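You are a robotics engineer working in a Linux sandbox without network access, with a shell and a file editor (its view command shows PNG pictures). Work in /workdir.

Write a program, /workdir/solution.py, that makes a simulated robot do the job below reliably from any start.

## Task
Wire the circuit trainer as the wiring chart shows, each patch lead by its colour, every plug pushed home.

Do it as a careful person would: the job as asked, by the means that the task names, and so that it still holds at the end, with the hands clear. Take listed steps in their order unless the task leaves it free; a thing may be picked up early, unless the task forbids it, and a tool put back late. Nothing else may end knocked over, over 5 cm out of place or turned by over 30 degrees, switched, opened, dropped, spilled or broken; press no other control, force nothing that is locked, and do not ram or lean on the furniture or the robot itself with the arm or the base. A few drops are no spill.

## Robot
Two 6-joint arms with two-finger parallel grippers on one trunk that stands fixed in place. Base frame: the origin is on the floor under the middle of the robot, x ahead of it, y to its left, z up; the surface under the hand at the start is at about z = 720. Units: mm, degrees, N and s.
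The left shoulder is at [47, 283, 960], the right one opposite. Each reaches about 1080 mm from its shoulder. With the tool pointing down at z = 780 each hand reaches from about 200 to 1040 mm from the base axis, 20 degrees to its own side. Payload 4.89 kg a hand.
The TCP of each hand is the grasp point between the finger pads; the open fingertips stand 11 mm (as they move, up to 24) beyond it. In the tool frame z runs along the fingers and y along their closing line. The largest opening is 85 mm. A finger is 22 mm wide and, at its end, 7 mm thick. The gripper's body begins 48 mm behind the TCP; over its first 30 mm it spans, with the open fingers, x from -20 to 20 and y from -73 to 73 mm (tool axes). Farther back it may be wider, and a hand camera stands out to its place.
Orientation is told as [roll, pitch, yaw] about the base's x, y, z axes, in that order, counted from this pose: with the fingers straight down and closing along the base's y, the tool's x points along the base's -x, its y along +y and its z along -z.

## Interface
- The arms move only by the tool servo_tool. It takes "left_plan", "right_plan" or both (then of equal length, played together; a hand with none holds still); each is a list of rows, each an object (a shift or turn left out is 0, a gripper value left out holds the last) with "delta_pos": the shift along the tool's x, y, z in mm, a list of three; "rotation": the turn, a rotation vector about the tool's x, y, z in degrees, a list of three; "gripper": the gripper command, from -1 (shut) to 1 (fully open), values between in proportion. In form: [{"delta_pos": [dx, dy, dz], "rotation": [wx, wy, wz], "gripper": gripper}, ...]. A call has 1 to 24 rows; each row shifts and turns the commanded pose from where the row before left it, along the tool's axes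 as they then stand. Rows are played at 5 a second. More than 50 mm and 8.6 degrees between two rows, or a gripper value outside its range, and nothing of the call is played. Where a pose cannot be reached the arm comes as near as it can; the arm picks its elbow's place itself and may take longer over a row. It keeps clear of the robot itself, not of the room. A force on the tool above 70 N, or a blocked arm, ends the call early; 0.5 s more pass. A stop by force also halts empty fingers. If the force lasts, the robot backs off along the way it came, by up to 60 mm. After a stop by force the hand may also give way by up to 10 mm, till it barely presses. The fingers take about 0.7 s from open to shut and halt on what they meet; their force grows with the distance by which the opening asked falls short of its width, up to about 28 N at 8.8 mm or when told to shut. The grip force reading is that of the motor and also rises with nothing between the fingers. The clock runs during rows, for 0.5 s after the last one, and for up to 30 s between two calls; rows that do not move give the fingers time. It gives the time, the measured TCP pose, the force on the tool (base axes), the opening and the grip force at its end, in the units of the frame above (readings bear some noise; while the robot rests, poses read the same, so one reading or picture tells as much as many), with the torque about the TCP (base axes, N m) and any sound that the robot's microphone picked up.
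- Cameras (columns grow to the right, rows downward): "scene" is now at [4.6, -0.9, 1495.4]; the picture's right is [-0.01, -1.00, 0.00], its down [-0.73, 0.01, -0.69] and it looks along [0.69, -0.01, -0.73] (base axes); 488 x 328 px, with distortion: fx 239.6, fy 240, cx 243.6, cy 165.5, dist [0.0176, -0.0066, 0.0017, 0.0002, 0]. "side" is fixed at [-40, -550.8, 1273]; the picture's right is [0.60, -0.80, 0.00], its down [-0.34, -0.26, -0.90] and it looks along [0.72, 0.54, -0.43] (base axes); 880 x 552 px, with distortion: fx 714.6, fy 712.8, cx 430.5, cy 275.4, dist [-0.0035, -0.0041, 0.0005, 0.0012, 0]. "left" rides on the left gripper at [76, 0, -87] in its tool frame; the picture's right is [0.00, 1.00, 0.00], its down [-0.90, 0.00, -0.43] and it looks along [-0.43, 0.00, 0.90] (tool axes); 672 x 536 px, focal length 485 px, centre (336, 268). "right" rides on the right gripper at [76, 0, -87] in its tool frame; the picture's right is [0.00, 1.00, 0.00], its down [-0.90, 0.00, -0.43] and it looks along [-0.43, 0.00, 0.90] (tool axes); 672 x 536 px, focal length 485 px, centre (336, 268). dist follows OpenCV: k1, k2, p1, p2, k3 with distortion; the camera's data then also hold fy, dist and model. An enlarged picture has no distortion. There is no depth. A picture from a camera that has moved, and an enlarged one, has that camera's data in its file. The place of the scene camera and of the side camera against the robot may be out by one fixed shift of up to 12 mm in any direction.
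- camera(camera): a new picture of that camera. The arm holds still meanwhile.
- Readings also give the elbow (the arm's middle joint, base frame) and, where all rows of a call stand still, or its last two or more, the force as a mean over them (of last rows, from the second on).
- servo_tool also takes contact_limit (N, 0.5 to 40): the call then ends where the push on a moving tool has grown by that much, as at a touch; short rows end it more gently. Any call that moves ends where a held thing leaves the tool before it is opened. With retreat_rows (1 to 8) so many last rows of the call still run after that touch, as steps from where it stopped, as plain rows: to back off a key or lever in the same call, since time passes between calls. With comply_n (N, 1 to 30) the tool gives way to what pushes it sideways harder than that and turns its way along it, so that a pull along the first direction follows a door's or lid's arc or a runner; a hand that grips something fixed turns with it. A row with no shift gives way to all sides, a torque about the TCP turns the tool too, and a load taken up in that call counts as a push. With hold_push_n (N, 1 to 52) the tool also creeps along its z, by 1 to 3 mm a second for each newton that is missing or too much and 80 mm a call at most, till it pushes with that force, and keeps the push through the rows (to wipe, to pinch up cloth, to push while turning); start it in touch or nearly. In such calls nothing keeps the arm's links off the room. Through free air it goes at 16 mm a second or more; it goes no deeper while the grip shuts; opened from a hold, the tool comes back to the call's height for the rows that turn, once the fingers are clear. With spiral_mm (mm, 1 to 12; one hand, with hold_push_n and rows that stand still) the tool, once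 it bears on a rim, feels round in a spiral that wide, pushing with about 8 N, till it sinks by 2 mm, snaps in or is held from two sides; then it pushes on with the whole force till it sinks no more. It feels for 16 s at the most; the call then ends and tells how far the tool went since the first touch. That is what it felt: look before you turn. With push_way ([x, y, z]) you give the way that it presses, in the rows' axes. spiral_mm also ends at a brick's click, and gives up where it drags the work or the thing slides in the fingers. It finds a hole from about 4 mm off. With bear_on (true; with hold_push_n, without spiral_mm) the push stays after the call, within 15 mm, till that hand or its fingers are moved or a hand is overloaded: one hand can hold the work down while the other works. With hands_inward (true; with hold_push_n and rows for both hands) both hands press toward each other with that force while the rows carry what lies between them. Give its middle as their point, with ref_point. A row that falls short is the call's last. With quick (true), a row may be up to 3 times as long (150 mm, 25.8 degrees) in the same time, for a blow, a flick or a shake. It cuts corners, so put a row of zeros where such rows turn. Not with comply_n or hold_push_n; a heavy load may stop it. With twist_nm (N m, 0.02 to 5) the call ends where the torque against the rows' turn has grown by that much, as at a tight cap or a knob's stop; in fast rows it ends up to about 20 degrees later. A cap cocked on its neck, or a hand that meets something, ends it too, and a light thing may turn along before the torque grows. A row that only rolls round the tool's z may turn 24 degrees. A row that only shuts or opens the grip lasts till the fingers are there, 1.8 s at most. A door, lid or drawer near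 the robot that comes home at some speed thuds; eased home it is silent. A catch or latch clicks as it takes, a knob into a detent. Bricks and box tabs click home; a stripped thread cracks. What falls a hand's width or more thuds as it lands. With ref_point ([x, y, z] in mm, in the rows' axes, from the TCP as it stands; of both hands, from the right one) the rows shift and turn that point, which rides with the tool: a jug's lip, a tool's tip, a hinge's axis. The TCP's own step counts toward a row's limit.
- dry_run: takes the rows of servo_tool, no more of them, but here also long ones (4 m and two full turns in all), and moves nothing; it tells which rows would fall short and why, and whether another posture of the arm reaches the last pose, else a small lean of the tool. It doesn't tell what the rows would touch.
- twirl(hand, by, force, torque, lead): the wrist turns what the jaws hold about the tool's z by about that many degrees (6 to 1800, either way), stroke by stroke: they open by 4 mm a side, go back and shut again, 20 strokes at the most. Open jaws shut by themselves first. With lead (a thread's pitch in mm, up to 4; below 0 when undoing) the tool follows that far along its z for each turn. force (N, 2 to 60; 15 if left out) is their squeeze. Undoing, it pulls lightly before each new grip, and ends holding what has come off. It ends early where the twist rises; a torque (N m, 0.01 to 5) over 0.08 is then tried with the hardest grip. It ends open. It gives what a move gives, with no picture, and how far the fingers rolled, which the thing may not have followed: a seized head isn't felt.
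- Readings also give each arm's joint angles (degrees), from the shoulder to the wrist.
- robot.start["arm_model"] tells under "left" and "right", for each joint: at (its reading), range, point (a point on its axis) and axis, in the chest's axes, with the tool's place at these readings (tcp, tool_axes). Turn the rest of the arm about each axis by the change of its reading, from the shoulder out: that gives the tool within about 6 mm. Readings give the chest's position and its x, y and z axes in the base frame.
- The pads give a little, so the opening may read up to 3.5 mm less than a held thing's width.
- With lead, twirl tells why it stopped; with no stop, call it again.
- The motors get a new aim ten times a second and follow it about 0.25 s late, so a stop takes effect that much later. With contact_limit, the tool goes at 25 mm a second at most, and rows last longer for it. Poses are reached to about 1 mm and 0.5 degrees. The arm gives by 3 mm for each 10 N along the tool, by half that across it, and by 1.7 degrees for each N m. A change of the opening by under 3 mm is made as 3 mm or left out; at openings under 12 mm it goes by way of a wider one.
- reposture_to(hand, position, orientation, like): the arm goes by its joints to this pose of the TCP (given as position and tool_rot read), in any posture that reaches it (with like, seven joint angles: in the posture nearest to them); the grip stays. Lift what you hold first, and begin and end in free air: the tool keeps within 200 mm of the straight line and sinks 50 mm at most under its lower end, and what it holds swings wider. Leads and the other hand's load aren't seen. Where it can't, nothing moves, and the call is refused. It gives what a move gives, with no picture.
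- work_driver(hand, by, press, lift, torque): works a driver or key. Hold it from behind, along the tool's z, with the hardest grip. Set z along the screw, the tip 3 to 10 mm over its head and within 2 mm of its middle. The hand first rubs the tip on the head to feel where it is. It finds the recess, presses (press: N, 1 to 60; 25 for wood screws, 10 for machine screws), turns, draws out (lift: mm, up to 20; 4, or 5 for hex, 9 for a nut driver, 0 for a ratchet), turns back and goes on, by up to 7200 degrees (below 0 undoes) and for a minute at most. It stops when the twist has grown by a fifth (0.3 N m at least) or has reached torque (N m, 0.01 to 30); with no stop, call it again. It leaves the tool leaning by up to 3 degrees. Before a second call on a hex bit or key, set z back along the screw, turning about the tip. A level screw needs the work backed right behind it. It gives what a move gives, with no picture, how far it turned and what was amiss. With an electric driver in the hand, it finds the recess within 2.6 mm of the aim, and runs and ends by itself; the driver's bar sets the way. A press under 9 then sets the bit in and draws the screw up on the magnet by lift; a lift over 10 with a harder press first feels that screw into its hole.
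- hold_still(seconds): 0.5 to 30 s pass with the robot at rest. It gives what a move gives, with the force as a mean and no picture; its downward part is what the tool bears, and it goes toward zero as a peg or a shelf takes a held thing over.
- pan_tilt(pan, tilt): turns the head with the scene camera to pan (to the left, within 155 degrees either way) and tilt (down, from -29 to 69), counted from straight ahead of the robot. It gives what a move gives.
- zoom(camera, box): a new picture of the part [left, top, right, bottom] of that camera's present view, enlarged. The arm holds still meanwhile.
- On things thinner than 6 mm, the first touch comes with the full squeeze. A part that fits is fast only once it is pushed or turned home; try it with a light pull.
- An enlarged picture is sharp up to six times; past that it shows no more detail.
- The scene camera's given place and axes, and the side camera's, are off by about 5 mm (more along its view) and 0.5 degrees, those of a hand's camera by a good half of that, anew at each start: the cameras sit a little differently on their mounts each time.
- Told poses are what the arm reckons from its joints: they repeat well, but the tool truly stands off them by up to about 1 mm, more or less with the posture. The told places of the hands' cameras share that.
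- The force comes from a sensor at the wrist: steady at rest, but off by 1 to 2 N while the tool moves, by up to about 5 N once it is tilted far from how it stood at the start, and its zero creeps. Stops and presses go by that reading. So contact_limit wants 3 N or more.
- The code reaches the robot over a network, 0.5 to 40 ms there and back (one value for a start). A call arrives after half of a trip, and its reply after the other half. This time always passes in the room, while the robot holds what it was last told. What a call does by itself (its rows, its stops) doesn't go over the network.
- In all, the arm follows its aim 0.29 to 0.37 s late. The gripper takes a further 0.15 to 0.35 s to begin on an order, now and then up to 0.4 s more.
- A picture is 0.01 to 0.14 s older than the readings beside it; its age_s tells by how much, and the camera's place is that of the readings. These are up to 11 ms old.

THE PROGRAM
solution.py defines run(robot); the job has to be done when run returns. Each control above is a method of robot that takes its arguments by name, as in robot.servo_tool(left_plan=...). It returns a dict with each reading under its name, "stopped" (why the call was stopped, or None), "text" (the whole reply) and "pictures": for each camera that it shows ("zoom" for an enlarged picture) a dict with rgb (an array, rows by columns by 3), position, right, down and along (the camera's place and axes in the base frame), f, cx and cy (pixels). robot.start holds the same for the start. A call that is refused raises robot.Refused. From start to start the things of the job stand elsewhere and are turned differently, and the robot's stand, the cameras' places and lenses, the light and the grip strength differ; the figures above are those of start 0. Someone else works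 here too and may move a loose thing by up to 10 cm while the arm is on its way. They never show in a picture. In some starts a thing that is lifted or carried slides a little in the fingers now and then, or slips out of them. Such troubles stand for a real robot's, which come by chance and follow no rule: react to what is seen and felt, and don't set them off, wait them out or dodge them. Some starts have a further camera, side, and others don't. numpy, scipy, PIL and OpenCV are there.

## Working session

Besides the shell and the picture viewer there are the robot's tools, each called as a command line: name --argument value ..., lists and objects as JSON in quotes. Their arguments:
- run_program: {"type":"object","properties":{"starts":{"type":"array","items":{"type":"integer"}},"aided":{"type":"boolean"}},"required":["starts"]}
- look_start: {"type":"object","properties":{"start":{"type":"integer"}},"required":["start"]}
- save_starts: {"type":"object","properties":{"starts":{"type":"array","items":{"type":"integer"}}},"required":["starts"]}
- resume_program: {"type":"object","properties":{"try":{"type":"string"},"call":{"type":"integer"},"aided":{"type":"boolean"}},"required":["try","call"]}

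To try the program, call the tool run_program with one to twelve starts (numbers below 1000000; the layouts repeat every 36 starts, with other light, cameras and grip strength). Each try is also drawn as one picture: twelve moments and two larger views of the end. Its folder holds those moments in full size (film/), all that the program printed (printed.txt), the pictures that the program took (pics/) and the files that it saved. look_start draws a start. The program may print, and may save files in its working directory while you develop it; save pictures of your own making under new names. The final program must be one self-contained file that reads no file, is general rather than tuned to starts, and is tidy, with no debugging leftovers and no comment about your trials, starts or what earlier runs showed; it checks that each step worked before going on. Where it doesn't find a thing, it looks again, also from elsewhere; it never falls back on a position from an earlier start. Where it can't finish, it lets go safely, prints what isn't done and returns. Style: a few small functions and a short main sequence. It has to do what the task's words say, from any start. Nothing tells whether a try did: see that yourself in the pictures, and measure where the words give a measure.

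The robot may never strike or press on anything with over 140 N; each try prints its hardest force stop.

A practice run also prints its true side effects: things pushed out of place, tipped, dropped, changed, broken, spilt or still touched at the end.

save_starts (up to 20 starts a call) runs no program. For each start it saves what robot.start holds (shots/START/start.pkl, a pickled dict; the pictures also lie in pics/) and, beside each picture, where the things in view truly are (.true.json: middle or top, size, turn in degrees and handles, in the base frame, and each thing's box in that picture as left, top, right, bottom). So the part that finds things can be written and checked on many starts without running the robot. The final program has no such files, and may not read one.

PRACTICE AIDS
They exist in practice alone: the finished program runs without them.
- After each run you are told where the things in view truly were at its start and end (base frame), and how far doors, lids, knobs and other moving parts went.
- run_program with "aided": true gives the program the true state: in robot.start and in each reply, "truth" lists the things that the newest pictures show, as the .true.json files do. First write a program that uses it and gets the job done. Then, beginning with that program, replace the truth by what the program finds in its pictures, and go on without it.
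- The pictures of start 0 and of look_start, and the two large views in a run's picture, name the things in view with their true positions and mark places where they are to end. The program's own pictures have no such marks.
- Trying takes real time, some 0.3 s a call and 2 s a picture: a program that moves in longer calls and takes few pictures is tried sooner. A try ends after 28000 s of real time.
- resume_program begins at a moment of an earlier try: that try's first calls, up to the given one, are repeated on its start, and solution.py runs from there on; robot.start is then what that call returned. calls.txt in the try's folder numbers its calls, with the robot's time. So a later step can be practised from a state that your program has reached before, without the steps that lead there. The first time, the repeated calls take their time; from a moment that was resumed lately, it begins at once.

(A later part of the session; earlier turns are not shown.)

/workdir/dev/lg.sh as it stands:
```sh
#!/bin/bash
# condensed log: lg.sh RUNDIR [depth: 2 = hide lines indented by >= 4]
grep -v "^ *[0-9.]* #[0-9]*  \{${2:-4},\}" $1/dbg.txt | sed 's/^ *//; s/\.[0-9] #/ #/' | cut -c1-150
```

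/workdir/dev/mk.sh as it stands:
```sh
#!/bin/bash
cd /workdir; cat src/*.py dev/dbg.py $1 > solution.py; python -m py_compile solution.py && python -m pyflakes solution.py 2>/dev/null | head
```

resume_program --try "026_start72" --call 376

```text
start 72: the program ran to its end; ended at 936 s after 243 calls; force stops 0; side effects: none; picture: runs/034_start72/film.png
truly, at the start (base frame, mm): red patch lead middle [707.0, 416.0, 734.0]; red patch plug middle [689.0, 352.0, 726.0], turned -175.0 degrees; red patch plug middle [744.0, 319.0, 735.0], turned 119.0 degrees; black patch lead middle [703.0, 220.0, 741.0]; black patch plug middle [748.0, 178.0, 735.0], turned 3.0 degrees; black patch plug middle [723.0, 145.0, 757.0], turned -90.0 degrees; yellow patch lead middle [701.0, -222.0, 763.0]; yellow patch plug middle [752.0, -237.0, 735.0], turned 147.0 degrees; yellow patch plug middle [754.0, -290.0, 735.0], turned 39.0 degrees; blue patch lead middle [665.0, -410.0, 735.0]; blue patch plug middle [769.0, -349.0, 735.0], turned -33.0 degrees; blue patch plug middle [728.0, -452.0, 726.0], turned 40.0 degrees; circuit trainer middle [668.0, -50.0, 778.0], turned -90.0 degrees; trainer kit board middle [613.0, -50.0, 733.0], turned -90.0 degrees
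truly, at the end (base frame, mm): red patch lead middle [631.0, 108.0, 777.0]; red patch plug middle [650.0, 75.0, 783.0], turned 56.0 degrees; red patch plug middle [650.0, 5.0, 783.0], turned -147.0 degrees; black patch lead middle [608.0, 20.0, 777.0]; black patch plug middle [650.0, -110.0, 783.0], turned -163.0 degrees; black patch plug middle [606.0, 5.0, 783.0], turned -92.0 degrees; yellow patch lead middle [598.0, -104.0, 789.0]; yellow patch plug middle [650.0, -175.0, 783.0], turned -166.0 degrees; yellow patch plug middle [606.0, -110.0, 783.0], turned -102.0 degrees; blue patch lead middle [665.0, -410.0, 735.0]; blue patch plug middle [769.0, -349.0, 735.0], turned -33.0 degrees; blue patch plug middle [728.0, -452.0, 727.0], turned 40.0 degrees; circuit trainer middle [668.0, -50.0, 778.0], turned -90.0 degrees; trainer kit board middle [613.0, -50.0, 733.0], turned -90.0 degrees; wiring chart middle [955.0, 0.0, 853.0], turned -106.0 degrees
```

```bash
cd /workdir && dev/lg.sh runs/034_start72 6
```

```text
618 #23     drift [-1.1 -0.1 -1.5]
649 #56 e0 PANEL v14 home  PROUD LPROUD 96PROUD 95PROUD 13PROUD 14  
654 #58     drift [ 1.4 -0.8  0.2]
661 #68 e9 blue v18+4 @87,-182 104,-293,-37 pin -5,-8,0 s0.90 
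661 #68 e10 red v18+4 @87,-182 
661 #68 e11 black v18+4 @87,-182 
661 #68 e12 yellow v18+4 @87,-182 86,-181,-37 pin -5,-8,0 s0.86 
661 #69 e14 PLAN r yellow 86,-181,-37 -> None slack 31 cost 13.5/5.5 tilt 50
675 #75 Trying again: the fingers did not close on the plug
693 #90 e15 PANEL v22 home 13 14 95 96 L    
705 #102 e24 black v26+4 @86,-181 
705 #102 e25 red v26+4 @86,-181 
705 #102 e26 yellow v26+4 @86,-181 86,-181,-37 pin -5,-8,1 s0.88 
705 #103 e28 PLAN r yellow 86,-181,-37 -> None slack 119 cost 17.8/9.8 tilt 3
757 #123   laid at -155,-72,-18 tilt 3
774 #139 e30 black v30+4 @-168,-150 
774 #139 e31 red v30+4 @-168,-150 
774 #139 e32 yellow v30+4 @-168,-150 -107,-131,-37 pin -7,-7,0 s0.82 
774 #140 e34 PLAN r yellow -107,-131,-37 -> None slack 10 cost 14.4/3.9 tilt 41
790 #147 Trying again: the fingers did not close on the plug
810 #162 e35 PANEL v34 home 13 14 95 96 L    
821 #174 e44 black v38+4 @-107,-131 
821 #174 e45 red v38+4 @-107,-131 
821 #174 e46 yellow v38+4 @-107,-131 -107,-131,-37 pin -8,-6,0 s0.81 
821 #175 e48 PLAN r yellow -107,-131,-37 -> None slack 26 cost 14.5/4.0 tilt 14
854 #187   laid at -108,-204,-16 tilt 16
871 #203 e50 black v42+4 @-114,-237 
871 #203 e51 red v42+4 @-114,-237 
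871 #203 e52 yellow v42+4 @-114,-237 -107,-232,-37 pin -10,0,0 s0.84 
871 #204 e54 PLAN r yellow -107,-232,-37 -> A1 lean 29 cost 3.1/2.2 tilt 60
878 #208     look e55 v46 [-0.1 -0.4  0.3] ang 2 s0.94 
898 #217     look e56 v47 [-0.1  0.2  0.1] ang 0 s0.67 
909 #221   set in A1 pecks 1 at 1.0 -0.0 depth 9.6 boot -5,9,-0
929 #233     drift [-1.4 -0.7  1.4]
935 #243 e59 PANEL v48 home 13 14 95 96 A1 L    
```

```bash
cd /workdir && dev/mk.sh && tail -3 solution.py | cut -c1-100
```

```text
    pickle.dump(dict(DBG, views=[], start={k: v for k, v in start.items() if k != 'pictures'}), open
spy(G, 'unhook', before=lambda e, hand, room, anchor: print('  UNHOOK at', ints(room.kit.local(hand.
    after=lambda e, r, hand, room, anchor: print('    drawn to', ints(room.kit.local(hand.pose.p[Non
```

run_program --starts '[99,108,88,91,73,74,75,76,77,78,104,107]'

```text
start 99: the program ran to its end; ended at 1705 s after 1037 calls; force stops 0; side effects: none; picture: runs/035_start99/film.png
truly, at the start (base frame, mm): red patch lead middle [754.0, 362.0, 733.0]; red patch plug middle [673.0, 349.0, 726.0], turned 60.0 degrees; red patch plug middle [685.0, 288.0, 758.0], turned 104.0 degrees; black patch lead middle [695.0, 153.0, 742.0]; black patch plug middle [740.0, 154.0, 729.0], turned -68.0 degrees; black patch plug middle [766.0, 124.0, 726.0], turned 87.0 degrees; yellow patch lead middle [574.0, -267.0, 737.0]; yellow patch plug middle [673.0, -245.0, 757.0], turned -90.0 degrees; yellow patch plug middle [673.0, -290.0, 757.0], turned -90.0 degrees; blue patch lead middle [663.0, -457.0, 732.0]; blue patch plug middle [709.0, -357.0, 735.0], turned -136.0 degrees; blue patch plug middle [698.0, -431.0, 729.0], turned 143.0 degrees; circuit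 trainer middle [618.0, -50.0, 778.0], turned -90.0 degrees; trainer kit board middle [563.0, -50.0, 733.0], turned -90.0 degrees; wiring chart middle [896.0, -153.0, 853.0], turned -97.0 degrees
truly, at the end (base frame, mm): red patch lead middle [655.0, 44.0, 788.0]; red patch plug middle [600.0, 6.0, 783.0], turned 106.0 degrees; red patch plug middle [600.0, 76.0, 783.0], turned -176.0 degrees; black patch lead middle [564.0, -3.0, 803.0]; black patch plug middle [556.0, 6.0, 783.0], turned -99.0 degrees; black patch plug middle [600.0, -109.0, 783.0], turned -117.0 degrees; yellow patch lead middle [503.0, -109.0, 772.0]; yellow patch plug middle [600.0, -174.0, 783.0], turned -145.0 degrees; yellow patch plug middle [556.0, -109.0, 783.0], turned -174.0 degrees; blue patch lead middle [516.0, -32.0, 767.0]; blue patch plug middle [556.0, 76.0, 783.0], turned -134.0 degrees; blue patch plug middle [556.0, -174.0, 783.0], turned -116.0 degrees

start 108: the program ran to its end; ended at 1463 s after 935 calls; force stops 0; side effects: none; picture: runs/035_start108/film.png
truly, at the start (base frame, mm): red patch lead middle [706.0, 416.0, 734.0]; red patch plug middle [689.0, 352.0, 726.0], turned -175.0 degrees; red patch plug middle [744.0, 319.0, 735.0], turned 119.0 degrees; black patch lead middle [703.0, 221.0, 741.0]; black patch plug middle [748.0, 178.0, 735.0], turned 3.0 degrees; black patch plug middle [723.0, 145.0, 757.0], turned -90.0 degrees; yellow patch lead middle [702.0, -222.0, 763.0]; yellow patch plug middle [752.0, -237.0, 735.0], turned 147.0 degrees; yellow patch plug middle [754.0, -290.0, 735.0], turned 39.0 degrees; blue patch lead middle [666.0, -409.0, 735.0]; blue patch plug middle [769.0, -348.0, 735.0], turned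 -33.0 degrees; blue patch plug middle [728.0, -452.0, 726.0], turned 40.0 degrees; circuit trainer middle [668.0, -50.0, 778.0], turned -90.0 degrees; trainer kit board middle [613.0, -50.0, 733.0], turned -90.0 degrees; wiring chart middle [955.0, 0.0, 853.0], turned -106.0 degrees
truly, at the end (base frame, mm): red patch lead middle [660.0, 47.0, 796.0]; red patch plug middle [674.0, -14.0, 783.0], turned 26.0 degrees; red patch plug middle [657.0, 53.0, 783.0], turned 69.0 degrees; black patch lead middle [632.0, -4.0, 784.0]; black patch plug middle [701.0, -126.0, 783.0], turned -154.0 degrees; black patch plug middle [631.0, -25.0, 783.0], turned -74.0 degrees; yellow patch lead middle [646.0, -90.0, 779.0]; yellow patch plug middle [717.0, -189.0, 783.0], turned -165.0 degrees; yellow patch plug middle [659.0, -137.0, 783.0], turned -83.0 degrees; blue patch lead middle [625.0, -64.0, 786.0]; blue patch plug middle [674.0, -200.0, 783.0], turned -83.0 degrees; blue patch plug middle [614.0, 43.0, 783.0], turned -139.0 degrees

start 88: the program ran to its end; ended at 2687 s after 2053 calls; force stops 1, the hardest at 70 N; side effects: none; picture: runs/035_start88/film.png
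truly, at the start (base frame, mm): red patch lead middle [631.0, 405.0, 737.0]; red patch plug middle [730.0, 425.0, 757.0], turned -91.0 degrees; red patch plug middle [729.0, 380.0, 757.0], turned -91.0 degrees; black patch lead middle [703.0, 294.0, 751.0]; black patch plug middle [669.0, 352.0, 735.0], turned -12.0 degrees; black patch plug middle [751.0, 317.0, 735.0], turned -177.0 degrees; yellow patch lead middle [699.0, -151.0, 745.0]; yellow patch plug middle [718.0, -105.0, 757.0], turned -91.0 degrees; yellow patch plug middle [750.0, -131.0, 735.0], turned -21.0 degrees; blue patch lead middle [726.0, -166.0, 753.0]; blue patch plug middle [743.0, -185.0, 735.0], turned 171.0 degrees; blue patch plug middle [701.0, -286.0, 737.0], turned -180.0 degrees; circuit trainer middle [667.0, 92.0, 778.0], turned -91.0 degrees; trainer kit board middle [612.0, 93.0, 733.0], turned -91.0 degrees; wiring chart middle [938.0, 190.0, 853.0], turned -96.0 degrees
truly, at the end (base frame, mm): red patch lead middle [581.0, 196.0, 772.0]; red patch plug middle [653.0, 217.0, 783.0], turned -143.0 degrees; red patch plug middle [651.0, 147.0, 783.0], turned -51.0 degrees; black patch lead middle [648.0, 114.0, 804.0]; black patch plug middle [607.0, 148.0, 783.0], turned -24.0 degrees; black patch plug middle [648.0, 32.0, 783.0], turned 155.0 degrees; yellow patch lead middle [570.0, -21.0, 764.0]; yellow patch plug middle [604.0, 33.0, 783.0], turned -92.0 degrees; yellow patch plug middle [647.0, -33.0, 783.0], turned -153.0 degrees; blue patch lead middle [612.0, 87.0, 789.0]; blue patch plug middle [609.0, 218.0, 783.0], turned -136.0 degrees; blue patch plug middle [603.0, -31.0, 783.0], turned -104.0 degrees

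start 91: the program ran to its end; ended at 1849 s after 1132 calls; force stops 0; side effects: none; picture: runs/035_start91/film.png
truly, at the start (base frame, mm): red patch lead middle [634.0, 355.0, 735.0]; red patch plug middle [706.0, 440.0, 726.0], turned 44.0 degrees; red patch plug middle [739.0, 334.0, 757.0], turned -92.0 degrees; black patch lead middle [709.0, 281.0, 747.0]; black patch plug middle [781.0, 292.0, 735.0], turned -86.0 degrees; black patch plug middle [806.0, 239.0, 726.0], turned -2.0 degrees; yellow patch lead middle [688.0, -159.0, 742.0]; yellow patch plug middle [770.0, -152.0, 735.0], turned -92.0 degrees; yellow patch plug middle [773.0, -195.0, 735.0], turned 24.0 degrees; blue patch lead middle [693.0, -320.0, 735.0]; blue patch plug middle [757.0, -249.0, 735.0], turned -44.0 degrees; blue patch plug middle [747.0, -316.0, 735.0], turned 107.0 degrees; circuit trainer middle [674.0, 47.0, 778.0], turned -92.0 degrees; trainer kit board middle [619.0, 48.0, 733.0], turned -92.0 degrees
truly, at the end (base frame, mm): red patch lead middle [584.0, 159.0, 771.0]; red patch plug middle [661.0, 172.0, 783.0], turned -140.0 degrees; red patch plug middle [659.0, 102.0, 783.0], turned -70.0 degrees; black patch lead middle [656.0, 53.0, 793.0]; black patch plug middle [615.0, 104.0, 783.0], turned -155.0 degrees; black patch plug middle [655.0, -13.0, 783.0], turned -126.0 degrees; yellow patch lead middle [643.0, -56.0, 799.0]; yellow patch plug middle [611.0, -11.0, 783.0], turned -109.0 degrees; yellow patch plug middle [652.0, -78.0, 783.0], turned -10.0 degrees; blue patch lead middle [603.0, 15.0, 780.0]; blue patch plug middle [608.0, -76.0, 783.0], turned -108.0 degrees; blue patch plug middle [617.0, 174.0, 783.0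], turned -77.0 degrees

start 73: the program ran to its end; ended at 1460 s after 911 calls; force stops 0; side effects: none; picture: runs/035_start73/film.png
truly, at the start (base frame, mm): red patch lead middle [637.0, 312.0, 760.0]; red patch plug middle [590.0, 407.0, 726.0], turned 104.0 degrees; red patch plug middle [654.0, 314.0, 735.0], turned -22.0 degrees; black patch lead middle [646.0, 266.0, 772.0]; black patch plug middle [682.0, 241.0, 735.0], turned 26.0 degrees; black patch plug middle [690.0, 191.0, 729.0], turned 12.0 degrees; yellow patch lead middle [521.0, -202.0, 737.0]; yellow patch plug middle [619.0, -180.0, 757.0], turned -91.0 degrees; yellow patch plug middle [619.0, -225.0, 757.0], turned -91.0 degrees; blue patch lead middle [565.0, -280.0, 743.0]; blue patch plug middle [671.0, -266.0, 735.0], turned -24.0 degrees; blue patch plug middle [624.0, -369.0, 729.0], turned -123.0 degrees; circuit trainer middle [566.0, 15.0, 778.0], turned -91.0 degrees; trainer kit board middle [511.0, 16.0, 733.0], turned -91.0 degrees; wiring chart middle [828.0, -7.0, 853.0], turned -87.0 degrees
truly, at the end (base frame, mm): red patch lead middle [538.0, 148.0, 770.0]; red patch plug middle [550.0, 140.0, 783.0], turned -143.0 degrees; red patch plug middle [549.0, 70.0, 783.0], turned -38.0 degrees; black patch lead middle [478.0, 62.0, 767.0]; black patch plug middle [548.0, -45.0, 783.0], turned -115.0 degrees; black patch plug middle [505.0, 71.0, 783.0], turned -53.0 degrees; yellow patch lead middle [447.0, -97.0, 765.0]; yellow patch plug middle [547.0, -110.0, 783.0], turned -141.0 degrees; yellow patch plug middle [504.0, -44.0, 783.0], turned -99.0 degrees; blue patch lead middle [473.0, -19.0, 785.0]; blue patch plug middle [506.0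, 141.0, 783.0], turned -76.0 degrees; blue patch plug middle [503.0, -109.0, 783.0], turned -99.0 degrees

start 74: the program ran to its end; ended at 1735 s after 1217 calls; force stops 0; side effects: none; picture: runs/035_start74/film.png
truly, at the start (base frame, mm): red patch lead middle [485.0, 279.0, 735.0]; red patch plug middle [573.0, 357.0, 726.0], turned 54.0 degrees; red patch plug middle [573.0, 240.0, 757.0], turned -90.0 degrees; black patch lead middle [546.0, 189.0, 752.0]; black patch plug middle [649.0, 206.0, 726.0], turned 46.0 degrees; black patch plug middle [618.0, 154.0, 735.0], turned 12.0 degrees; yellow patch lead middle [499.0, -246.0, 736.0]; yellow patch plug middle [609.0, -245.0, 735.0], turned -56.0 degrees; yellow patch plug middle [573.0, -290.0, 757.0], turned -90.0 degrees; blue patch lead middle [531.0, -412.0, 733.0]; blue patch plug middle [573.0, -340.0, 757.0], turned -90.0 degrees; blue patch plug middle [597.0, -471.0, 726.0], turned 18.0 degrees; circuit trainer middle [518.0, -50.0, 778.0], turned -90.0 degrees; trainer kit board middle [463.0, -50.0, 733.0], turned -90.0 degrees; wiring chart middle [757.0, -60.0, 853.0], turned -90.0 degrees
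truly, at the end (base frame, mm): red patch lead middle [563.0, 101.0, 770.0]; red patch plug middle [500.0, 5.0, 783.0], turned 137.0 degrees; red patch plug middle [500.0, 75.0, 783.0], turned -170.0 degrees; black patch lead middle [462.0, -3.0, 800.0]; black patch plug middle [500.0, -110.0, 783.0], turned -137.0 degrees; black patch plug middle [456.0, 5.0, 783.0], turned -113.0 degrees; yellow patch lead middle [452.0, -189.0, 778.0]; yellow patch plug middle [500.0, -175.0, 783.0], turned -53.0 degrees; yellow patch plug middle [456.0, -110.0, 783.0], turned -86.0 degrees; blue patch lead middle [428.0, -85.0, 794.0]; blue patch plug middle [456.0, 75.0, 783.0], turned -45.0 degrees; blue patch plug middle [456.0, -175.0, 783.0], turned -104.0 degrees

start 75: the program ran to its end; ended at 1063 s after 662 calls; force stops 0; side effects: none; picture: runs/035_start75/film.png
truly, at the start (base frame, mm): red patch lead middle [640.0, 424.0, 739.0]; red patch plug middle [749.0, 461.0, 735.0], turned 0.0 degrees; red patch plug middle [723.0, 390.0, 757.0], turned -90.0 degrees; black patch lead middle [749.0, 348.0, 743.0]; black patch plug middle [816.0, 376.0, 728.0], turned 138.0 degrees; black patch plug middle [756.0, 363.0, 735.0], turned 31.0 degrees; yellow patch lead middle [624.0, -118.0, 737.0]; yellow patch plug middle [723.0, -95.0, 757.0], turned -90.0 degrees; yellow patch plug middle [723.0, -140.0, 757.0], turned -90.0 degrees; blue patch lead middle [641.0, -231.0, 737.0]; blue patch plug middle [723.0, -190.0, 757.0], turned -90.0 degrees; blue patch plug middle [690.0, -286.0, 729.0], turned -77.0 degrees; circuit trainer middle [668.0, 100.0, 778.0], turned -90.0 degrees; trainer kit board middle [613.0, 100.0, 733.0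], turned -90.0 degrees
truly, at the end (base frame, mm): red patch lead middle [676.0, 275.0, 768.0]; red patch plug middle [650.0, 225.0, 783.0], turned -148.0 degrees; black patch lead middle [647.0, 107.0, 800.0]; black patch plug middle [606.0, 155.0, 783.0], turned -68.0 degrees; yellow patch lead middle [556.0, -23.0, 769.0]; yellow patch plug middle [650.0, -25.0, 783.0], turned -153.0 degrees; yellow patch plug middle [606.0, 40.0, 783.0], turned -86.0 degrees; blue patch lead middle [601.0, 85.0, 789.0]; blue patch plug middle [606.0, 225.0, 783.0], turned -110.0 degrees; blue patch plug middle [606.0, -25.0, 783.0], turned -118.0 degrees

start 76: the program ran to its end; ended at 1135 s after 705 calls; force stops 0; side effects: none; picture: runs/035_start76/film.png
truly, at the start (base frame, mm): red patch lead middle [624.0, 263.0, 737.0]; red patch plug middle [723.0, 285.0, 757.0], turned -90.0 degrees; red patch plug middle [723.0, 240.0, 757.0], turned -90.0 degrees; black patch lead middle [760.0, 172.0, 757.0]; black patch plug middle [789.0, 174.0, 728.0], turned 24.0 degrees; black patch plug middle [808.0, 124.0, 726.0], turned 43.0 degrees; yellow patch lead middle [669.0, -274.0, 741.0]; yellow patch plug middle [723.0, -245.0, 757.0], turned -90.0 degrees; yellow patch plug middle [769.0, -263.0, 735.0], turned -66.0 degrees; blue patch lead middle [697.0, -362.0, 740.0]; blue patch plug middle [758.0, -323.0, 735.0], turned -10.0 degrees; blue patch plug middle [712.0, -462.0, 726.0], turned 15.0 degrees; circuit trainer middle [668.0, -50.0, 778.0], turned -90.0 degrees; trainer kit board middle [613.0, -50.0, 733.0], turned -90.0 degrees
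truly, at the end (base frame, mm): red patch lead middle [570.0, 58.0, 775.0]; red patch plug middle [650.0, 75.0, 783.0], turned -135.0 degrees; red patch plug middle [650.0, 5.0, 783.0], turned -76.0 degrees; black patch lead middle [636.0, -67.0, 796.0]; black patch plug middle [606.0, 5.0, 783.0], turned -86.0 degrees; black patch plug middle [650.0, -110.0, 783.0], turned -154.0 degrees; yellow patch lead middle [613.0, -212.0, 767.0]; yellow patch plug middle [650.0, -174.0, 783.0], turned -30.0 degrees; yellow patch plug middle [607.0, -110.0, 783.0], turned -74.0 degrees; blue patch lead middle [638.0, -29.0, 788.0]; blue patch plug middle [606.0, 75.0, 783.0], turned 164.0 degrees; blue patch plug middle [606.0, -175.0, 783.0], turned 108.0 degrees

start 77: the program ran to its end; ended at 2024 s after 1379 calls; force stops 0; side effects: none; picture: runs/035_start77/film.png
truly, at the start (base frame, mm): red patch lead middle [686.0, 322.0, 736.0]; red patch plug middle [796.0, 354.0, 735.0], turned -10.0 degrees; red patch plug middle [773.0, 290.0, 757.0], turned -90.0 degrees; black patch lead middle [811.0, 197.0, 766.0]; black patch plug middle [810.0, 253.0, 735.0], turned -28.0 degrees; black patch plug middle [846.0, 170.0, 729.0], turned 64.0 degrees; yellow patch lead middle [867.0, -191.0, 773.0]; yellow patch plug middle [800.0, -204.0, 735.0], turned -9.0 degrees; yellow patch plug middle [806.0, -242.0, 735.0], turned -26.0 degrees; blue patch lead middle [749.0, -373.0, 731.0]; blue patch plug middle [773.0, -290.0, 757.0], turned -90.0 degrees; blue patch plug middle [822.0, -346.0, 735.0], turned 125.0 degrees; circuit trainer middle [718.0, 0.0, 778.0], turned -90.0 degrees; trainer kit board middle [663.0, 0.0, 733.0], turned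 -90.0 degrees; wiring chart middle [952.0, -79.0, 853.0], turned -92.0 degrees
truly, at the end (base frame, mm): red patch lead middle [755.0, 147.0, 768.0]; red patch plug middle [700.0, 55.0, 783.0], turned 78.0 degrees; red patch plug middle [700.0, 125.0, 783.0], turned -158.0 degrees; black patch lead middle [707.0, -9.0, 781.0]; black patch plug middle [700.0, -60.0, 783.0], turned -53.0 degrees; black patch plug middle [656.0, 55.0, 783.0], turned -139.0 degrees; yellow patch lead middle [696.0, -78.0, 791.0]; yellow patch plug middle [701.0, -125.0, 783.0], turned -29.0 degrees; yellow patch plug middle [656.0, -60.0, 783.0], turned -92.0 degrees; blue patch lead middle [654.0, 9.0, 792.0]; blue patch plug middle [656.0, -125.0, 783.0], turned -92.0 degrees; blue patch plug middle [656.0, 125.0, 783.0], turned -107.0 degrees

start 78: the program ran to its end; ended at 1121 s after 732 calls; force stops 0; side effects: none; picture: runs/035_start78/film.png
truly, at the start (base frame, mm): red patch lead middle [532.0, 381.0, 735.0]; red patch plug middle [634.0, 447.0, 726.0], turned 9.0 degrees; red patch plug middle [623.0, 340.0, 757.0], turned -90.0 degrees; black patch lead middle [642.0, 275.0, 742.0]; black patch plug middle [673.0, 305.0, 735.0], turned 39.0 degrees; black patch plug middle [700.0, 227.0, 729.0], turned 57.0 degrees; yellow patch lead middle [524.0, -168.0, 737.0]; yellow patch plug middle [623.0, -145.0, 757.0], turned -90.0 degrees; yellow patch plug middle [623.0, -190.0, 757.0], turned -90.0 degrees; blue patch lead middle [603.0, -273.0, 751.0]; blue patch plug middle [670.0, -208.0, 735.0], turned 120.0 degrees; blue patch plug middle [667.0, -277.0, 735.0], turned -168.0 degrees; circuit trainer middle [568.0, 50.0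, 778.0], turned -90.0 degrees; trainer kit board middle [513.0, 50.0, 733.0], turned -90.0 degrees; wiring chart middle [859.0, 101.0, 853.0], turned -96.0 degrees
truly, at the end (base frame, mm): red patch lead middle [563.0, 197.0, 775.0]; red patch plug middle [550.0, 175.0, 783.0], turned -168.0 degrees; red patch plug middle [550.0, 105.0, 783.0], turned -116.0 degrees; black patch lead middle [520.0, 98.0, 783.0]; black patch plug middle [506.0, 105.0, 783.0], turned 64.0 degrees; yellow patch lead middle [461.0, -76.0, 772.0]; yellow patch plug middle [550.0, -75.0, 783.0], turned -158.0 degrees; yellow patch plug middle [506.0, -10.0, 783.0], turned -85.0 degrees; blue patch lead middle [489.0, 51.0, 812.0]; blue patch plug middle [506.0, -75.0, 783.0], turned -98.0 degrees; blue patch plug middle [506.0, 175.0, 783.0], turned -52.0 degrees

start 104: the program ran to its end; ended at 1197 s after 753 calls; force stops 0; side effects: none; picture: runs/035_start104/film.png
truly, at the start (base frame, mm): red patch lead middle [460.0, 428.0, 735.0]; red patch plug middle [562.0, 506.0, 726.0], turned 13.0 degrees; red patch plug middle [547.0, 369.0, 735.0], turned 3.0 degrees; black patch lead middle [551.0, 335.0, 738.0]; black patch plug middle [648.0, 324.0, 726.0], turned 42.0 degrees; black patch plug middle [573.0, 295.0, 757.0], turned -90.0 degrees; yellow patch lead middle [474.0, -118.0, 737.0]; yellow patch plug middle [573.0, -95.0, 757.0], turned -90.0 degrees; yellow patch plug middle [573.0, -140.0, 757.0], turned -90.0 degrees; blue patch lead middle [538.0, -284.0, 731.0]; blue patch plug middle [573.0, -190.0, 757.0], turned -90.0 degrees; blue patch plug middle [614.0, -281.0, 726.0], turned 121.0 degrees; wiring chart middle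 [795.0, 4.0, 853.0], turned -104.0 degrees; circuit trainer middle [518.0, 100.0, 778.0], turned -90.0 degrees; trainer kit board middle [463.0, 100.0, 733.0], turned -90.0 degrees
truly, at the end (base frame, mm): red patch lead middle [564.0, 246.0, 767.0]; red patch plug middle [500.0, 155.0, 783.0], turned 126.0 degrees; red patch plug middle [500.0, 225.0, 783.0], turned -171.0 degrees; black patch lead middle [450.0, 161.0, 772.0]; black patch plug middle [500.0, 40.0, 783.0], turned 141.0 degrees; black patch plug middle [456.0, 155.0, 783.0], turned -92.0 degrees; yellow patch lead middle [401.0, -16.0, 767.0]; yellow patch plug middle [500.0, -25.0, 783.0], turned -144.0 degrees; yellow patch plug middle [456.0, 40.0, 783.0], turned -93.0 degrees; blue patch lead middle [433.0, 92.0, 789.0]; blue patch plug middle [456.0, 225.0, 783.0], turned -108.0 degrees; blue patch plug middle [456.0, -25.0, 783.0], turned -60.0 degrees

start 107: the program ran to its end; ended at 1675 s after 1171 calls; force stops 0; side effects: none; picture: runs/035_start107/film.png
truly, at the start (base frame, mm): red patch lead middle [744.0, 340.0, 749.0]; red patch plug middle [773.0, 385.0, 757.0], turned -90.0 degrees; red patch plug middle [806.0, 338.0, 735.0], turned -2.0 degrees; black patch lead middle [767.0, 286.0, 748.0]; black patch plug middle [842.0, 316.0, 730.0], turned 31.0 degrees; black patch plug middle [813.0, 249.0, 735.0], turned -40.0 degrees; yellow patch lead middle [734.0, -191.0, 752.0]; yellow patch plug middle [814.0, -164.0, 735.0], turned 1.0 degrees; yellow patch plug middle [822.0, -220.0, 735.0], turned 25.0 degrees; blue patch lead middle [709.0, -283.0, 741.0]; blue patch plug middle [773.0, -240.0, 757.0], turned -93.0 degrees; blue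 patch plug middle [820.0, -268.0, 735.0], turned -20.0 degrees; circuit trainer middle [718.0, 50.0, 778.0], turned -90.0 degrees; trainer kit board middle [663.0, 50.0, 733.0], turned -90.0 degrees; wiring chart middle [971.0, -5.0, 853.0], turned -89.0 degrees
truly, at the end (base frame, mm): red patch lead middle [683.0, 144.0, 791.0]; red patch plug middle [700.0, 175.0, 783.0], turned -149.0 degrees; red patch plug middle [700.0, 105.0, 783.0], turned 65.0 degrees; black patch lead middle [690.0, 70.0, 794.0]; black patch plug middle [656.0, 105.0, 783.0], turned -60.0 degrees; black patch plug middle [700.0, -10.0, 783.0], turned -175.0 degrees; yellow patch lead middle [678.0, -72.0, 818.0]; yellow patch plug middle [700.0, -75.0, 783.0], turned -34.0 degrees; yellow patch plug middle [656.0, -10.0, 783.0], turned -104.0 degrees; blue patch lead middle [625.0, 79.0, 765.0]; blue patch plug middle [656.0, -75.0, 783.0], turned -131.0 degrees; blue patch plug middle [656.0, 175.0, 783.0], turned 167.0 degrees
```

```bash
cd /workdir; for s in 99 108 88 91 73 74 75 76 77 78 104 107; do echo "== $s: $(grep -c Trying runs/035_start$s/dbg.txt) retries; $(grep 'All leads\|Not done' runs/035_start$s/dbg.txt) $(grep -c thud runs/035_start$s/dbg.txt) thuds; $(grep real runs/035_start$s/dbg.txt)"; done; dev/lg.sh runs/035_start108 | grep -v "v[0-9]*+[0-9] @[-0-9,]* *$"
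```

```text
== 99: 3 retries; 1705.0 #1037 All leads are wired. 0 thuds; 1705.0 #1037 real 2513 cpu 102
== 108: 2 retries; 1463.2 #935 All leads are wired. 0 thuds; 1463.2 #935 real 2120 cpu 90
== 88: 13 retries; 2687.4 #2053 All leads are wired. 0 thuds; 2687.4 #2053 real 3580 cpu 226
== 91: 2 retries; 1848.7 #1132 All leads are wired. 0 thuds; 1848.7 #1132 real 2951 cpu 80
== 73: 1 retries; 1460.0 #911 All leads are wired. 0 thuds; 1460.0 #911 real 2229 cpu 77
== 74: 5 retries; 1735.4 #1217 All leads are wired. 0 thuds; 1735.4 #1217 real 2506 cpu 111
== 75: 1 retries; 1063.0 #662 All leads are wired. 0 thuds; 1063.0 #662 real 1489 cpu 66
== 76: 0 retries; 1135.3 #705 All leads are wired. 0 thuds; 1135.3 #705 real 1565 cpu 67
== 77: 5 retries; 2023.8 #1379 All leads are wired. 1 thuds; 2023.8 #1379 real 3032 cpu 134
== 78: 1 retries; 1120.9 #732 All leads are wired. 0 thuds; 1120.9 #732 real 1629 cpu 75
== 104: 1 retries; 1196.6 #753 All leads are wired. 0 thuds; 1196.6 #753 real 1825 cpu 78
== 107: 23 retries; 1675.0 #1171 Not done, no plug is home in L 0 thuds; 1675.0 #1171 real 2449 cpu 136
60 #56 e0 PANEL v14 home    
76 #70 e11 red v18+4 @59,290 20,396,-46 pin -1,10,-0 s0.93  | 81,373,-38 pin -9,-5,0 s0.86 
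76 #70 e12 black v18+4 @59,290 80,222,-38 pin -1,10,-0 s0.64  | 54,196,-8 pin 0,0,-10 s0.52 
88 #80 e14 black v18+7 @67,209 80,222,-38 pin -1,10,-0 s0.60  | 54,196,-9 pin 0,0,-10 s0.53 
88 #81 e16 PLAN l black 54,196,-9 -> 96 lean 0 cost 1.4/0.7 tilt 0
134 #101   set in 96 pecks 1 at 1.2 0.6 depth 9.9 boot -10,1,0
162 #123 e21 PANEL v27 home 96    
174 #135 e32 black v31+4 @80,222 100,210,-38 pin -10,-0,1 s0.73 
174 #136 e34 PLAN l black 100,210,-38 -> None lean -105 cost 10.7/2.7 tilt 8
212 #151   laid at -49,246,-14 tilt 14
228 #167 e39 black v36+4 @-41,232 -45,205,-37 pin -9,-4,0 s0.70 
228 #168 e41 PLAN l black -45,205,-37 -> 13 lean 45 cost 4.2/2.6 tilt 45
280 #191   set in 13 pecks 3 at -1.0 -0.3 depth 9.1 boot -4,9,-0
307 #212 e46 PANEL v42 home 13 96    
320 #224 e57 red v46+4 @51,384 20,395,-46 pin -1,10,-1 s0.91  | 81,372,-38 pin -9,-5,1 s0.86 
320 #225 e59 PLAN l red 81,372,-38 -> L lean 59 cost 9.0/4.8 tilt 34
374 #251   set in L pecks 3 at -1.6 -0.1 depth 9.2 boot 9,-4,0
403 #272 e64 PANEL v52 home 13 96 L    
414 #284 e75 red v56+4 @18,379 30,388,-45 pin 0,-10,1 s0.85 
414 #285 e77 PLAN l red 30,388,-45 -> 95 lean 29 cost 3.4/2.1 tilt 66
465 #304   set in 95 pecks 1 at 1.0 0.1 depth 9.4 boot 0,-10,-0
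492 #326 e82 PANEL v62 home 13 95 96 L    
517 #352 e94 blue v70+4 @59,-290 56,-397,-46 pin 6,-8,-0 s0.93  | 105,-293,-38 pin -5,-8,0 s0.86 
517 #352 e95 yellow v70+4 @59,-290 91,-245,-37 pin -6,8,-0 s0.84  | 88,-181,-37 pin -6,-8,0 s0.74 
517 #353 e97 PLAN r yellow 91,-245,-37 -> 14 lean 44 cost 3.1/2.5 tilt 44
532 #360   STOP stopped in row 5 (right hand): the held thing left the tool; the commanded pose is now the measured 
532 #360 Trying again: the right hand was stopped in row 5 (right hand): the held thing left the tool; the commanded pose is now the measured one
549 #375 e99 PANEL v75 home 13 95 96 L   cov N:2 
561 #387 e108 yellow v79+4 @89,-213 94,-249,-37 pin -7,7,0 s0.87  | 88,-181,-37 pin -6,-8,0 s0.74 
561 #388 e110 PLAN r yellow 94,-249,-37 -> 14 lean -59 cost 6.4/5.8 tilt 30
617 #414   set in 14 pecks 2 at 2.0 0.6 depth 8.4 boot -9,5,-0
646 #435 e115 PANEL v85 home 13 14 95 96 L   cov N:1 
656 #447 e124 yellow v89+4 @88,-181 87,-178,-34 pin -5,-8,2 s0.79 
656 #448 e126 PLAN r yellow 87,-178,-34 -> None slack 166 cost 17.4/9.4 tilt 13
672 #456   UNHOOK at -15,-108,120 F -1,2,-2 anchor -62,-60,0
677 #458   heard : pop
700 #466   laid at -47,-86,41 tilt 13
732 #496 e131 yellow v97+4 @-80,-0 80,-39,13 pin -6,-8,-3 s0.82 
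742 #506 e133 yellow v97+7 @80,-39 89,-107,58 pin -9,5,-0 s0.78 
750 #509 e135 PLAN r yellow 88,-107,58 -> A1 lean 59 cost 8.0/6.2 tilt 63
758 #514 Trying again: the fingers met something on their way to the plug
773 #529 e137 PANEL v105 home 13 95 96 L   cov A2:23 cov N:1 slid 36,-14,14
786 #541 e146 yellow v109+4 @88,-107 80,-38,12 pin -5,-7,-5 s0.79  | 78,-108,73 pin -1,2,-10 s0.31 
797 #551 e148 yellow v109+7 @79,-73 81,-38,11 pin -6,-7,-3 s0.81 
797 #552 e150 PLAN r yellow 81,-38,11 -> None slack 19 cost 16.4/5.9 tilt 16
831 #567   laid at -87,-81,-8 tilt 14
849 #583 e152 yellow v116+4 @-112,-94 -116,-84,-37 pin 8,6,-0 s0.89  | 9,-118,5 pin -9,-3,1 s0.62 
849 #584 e154 PLAN r yellow -116,-84,-37 -> 14 lean 29 cost 2.5/2.0 tilt 59
897 #607   set in 14 pecks 1 at 0.5 -0.5 depth 11.7 boot -10,-1,0
925 #629 e159 PANEL v122 home 13 14 95 96 L   cov A2:20 cov N:6 slid 36,-14,14
937 #641 e168 yellow v126+4 @9,-118 2,-138,6 pin -10,0,-1 s0.66 
937 #642 e170 PLAN r yellow 2,-138,6 -> A1 lean 59 cost 4.6/3.9 tilt 26
974 #662   set in A1 pecks 2 at 3.2 -0.5 depth 15.5 boot -5,9,-0
1004 #685 e175 PANEL v132 home 13 14 95 96 A1 L   cov N:6 slid 36,-14,14
1004 #685 e184 SWEEP N
1044 #704 e185 PANEL v136 home 13 14 95 96 A1 L   cov N:30 slid 36,-14,14
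1044 #704 e194 SWEEP N
1088 #725 e195 PANEL v140 home 13 14 95 96 A1 L    slid 36,-14,14
1100 #737 e204 blue v144+4 @81,-345 56,-397,-47 pin 6,-8,-0 s0.88  | 105,-292,-38 pin -5,-8,1 s0.86 
1100 #738 e206 PLAN r blue 105,-292,-38 -> A2 lean -75 cost 7.3/5.0 tilt 23
1141 #756   set in A2 pecks 1 at -0.5 0.3 depth 11.7 boot -7,-7,-0
1170 #777 e211 PANEL v150 home 13 14 95 96 A1 A2 L    slid 36,-14,14
1182 #789 e220 blue v154+4 @56,-397 66,-390,-46 pin -0,-10,0 s0.83 
1182 #790 e222 PLAN r blue 66,-390,-46 -> None slack 19 cost 11.5/3.5 tilt 10
1228 #810   laid at -124,-272,-16 tilt 10
1245 #826 e224 blue v158+4 @-126,-293 -118,-288,-37 pin -10,-1,0 s0.90 
1245 #827 e226 PLAN r blue -118,-288,-37 -> N lean 29 cost 3.8/3.5 tilt 60
1292 #844   set in N pecks 1 at 1.6 -0.0 depth 9.9 boot -10,-0,-0
1320 #866 e231 PANEL v164 home 13 14 95 96 A1 A2 L N    slid 36,-14,14
1457 #933 e240 PANEL v168 home 13 14 95 96 A1 A2 L N    slid 36,-14,14
1463 #935 All leads are wired.
1463 #935 real 2120 cpu 90
```

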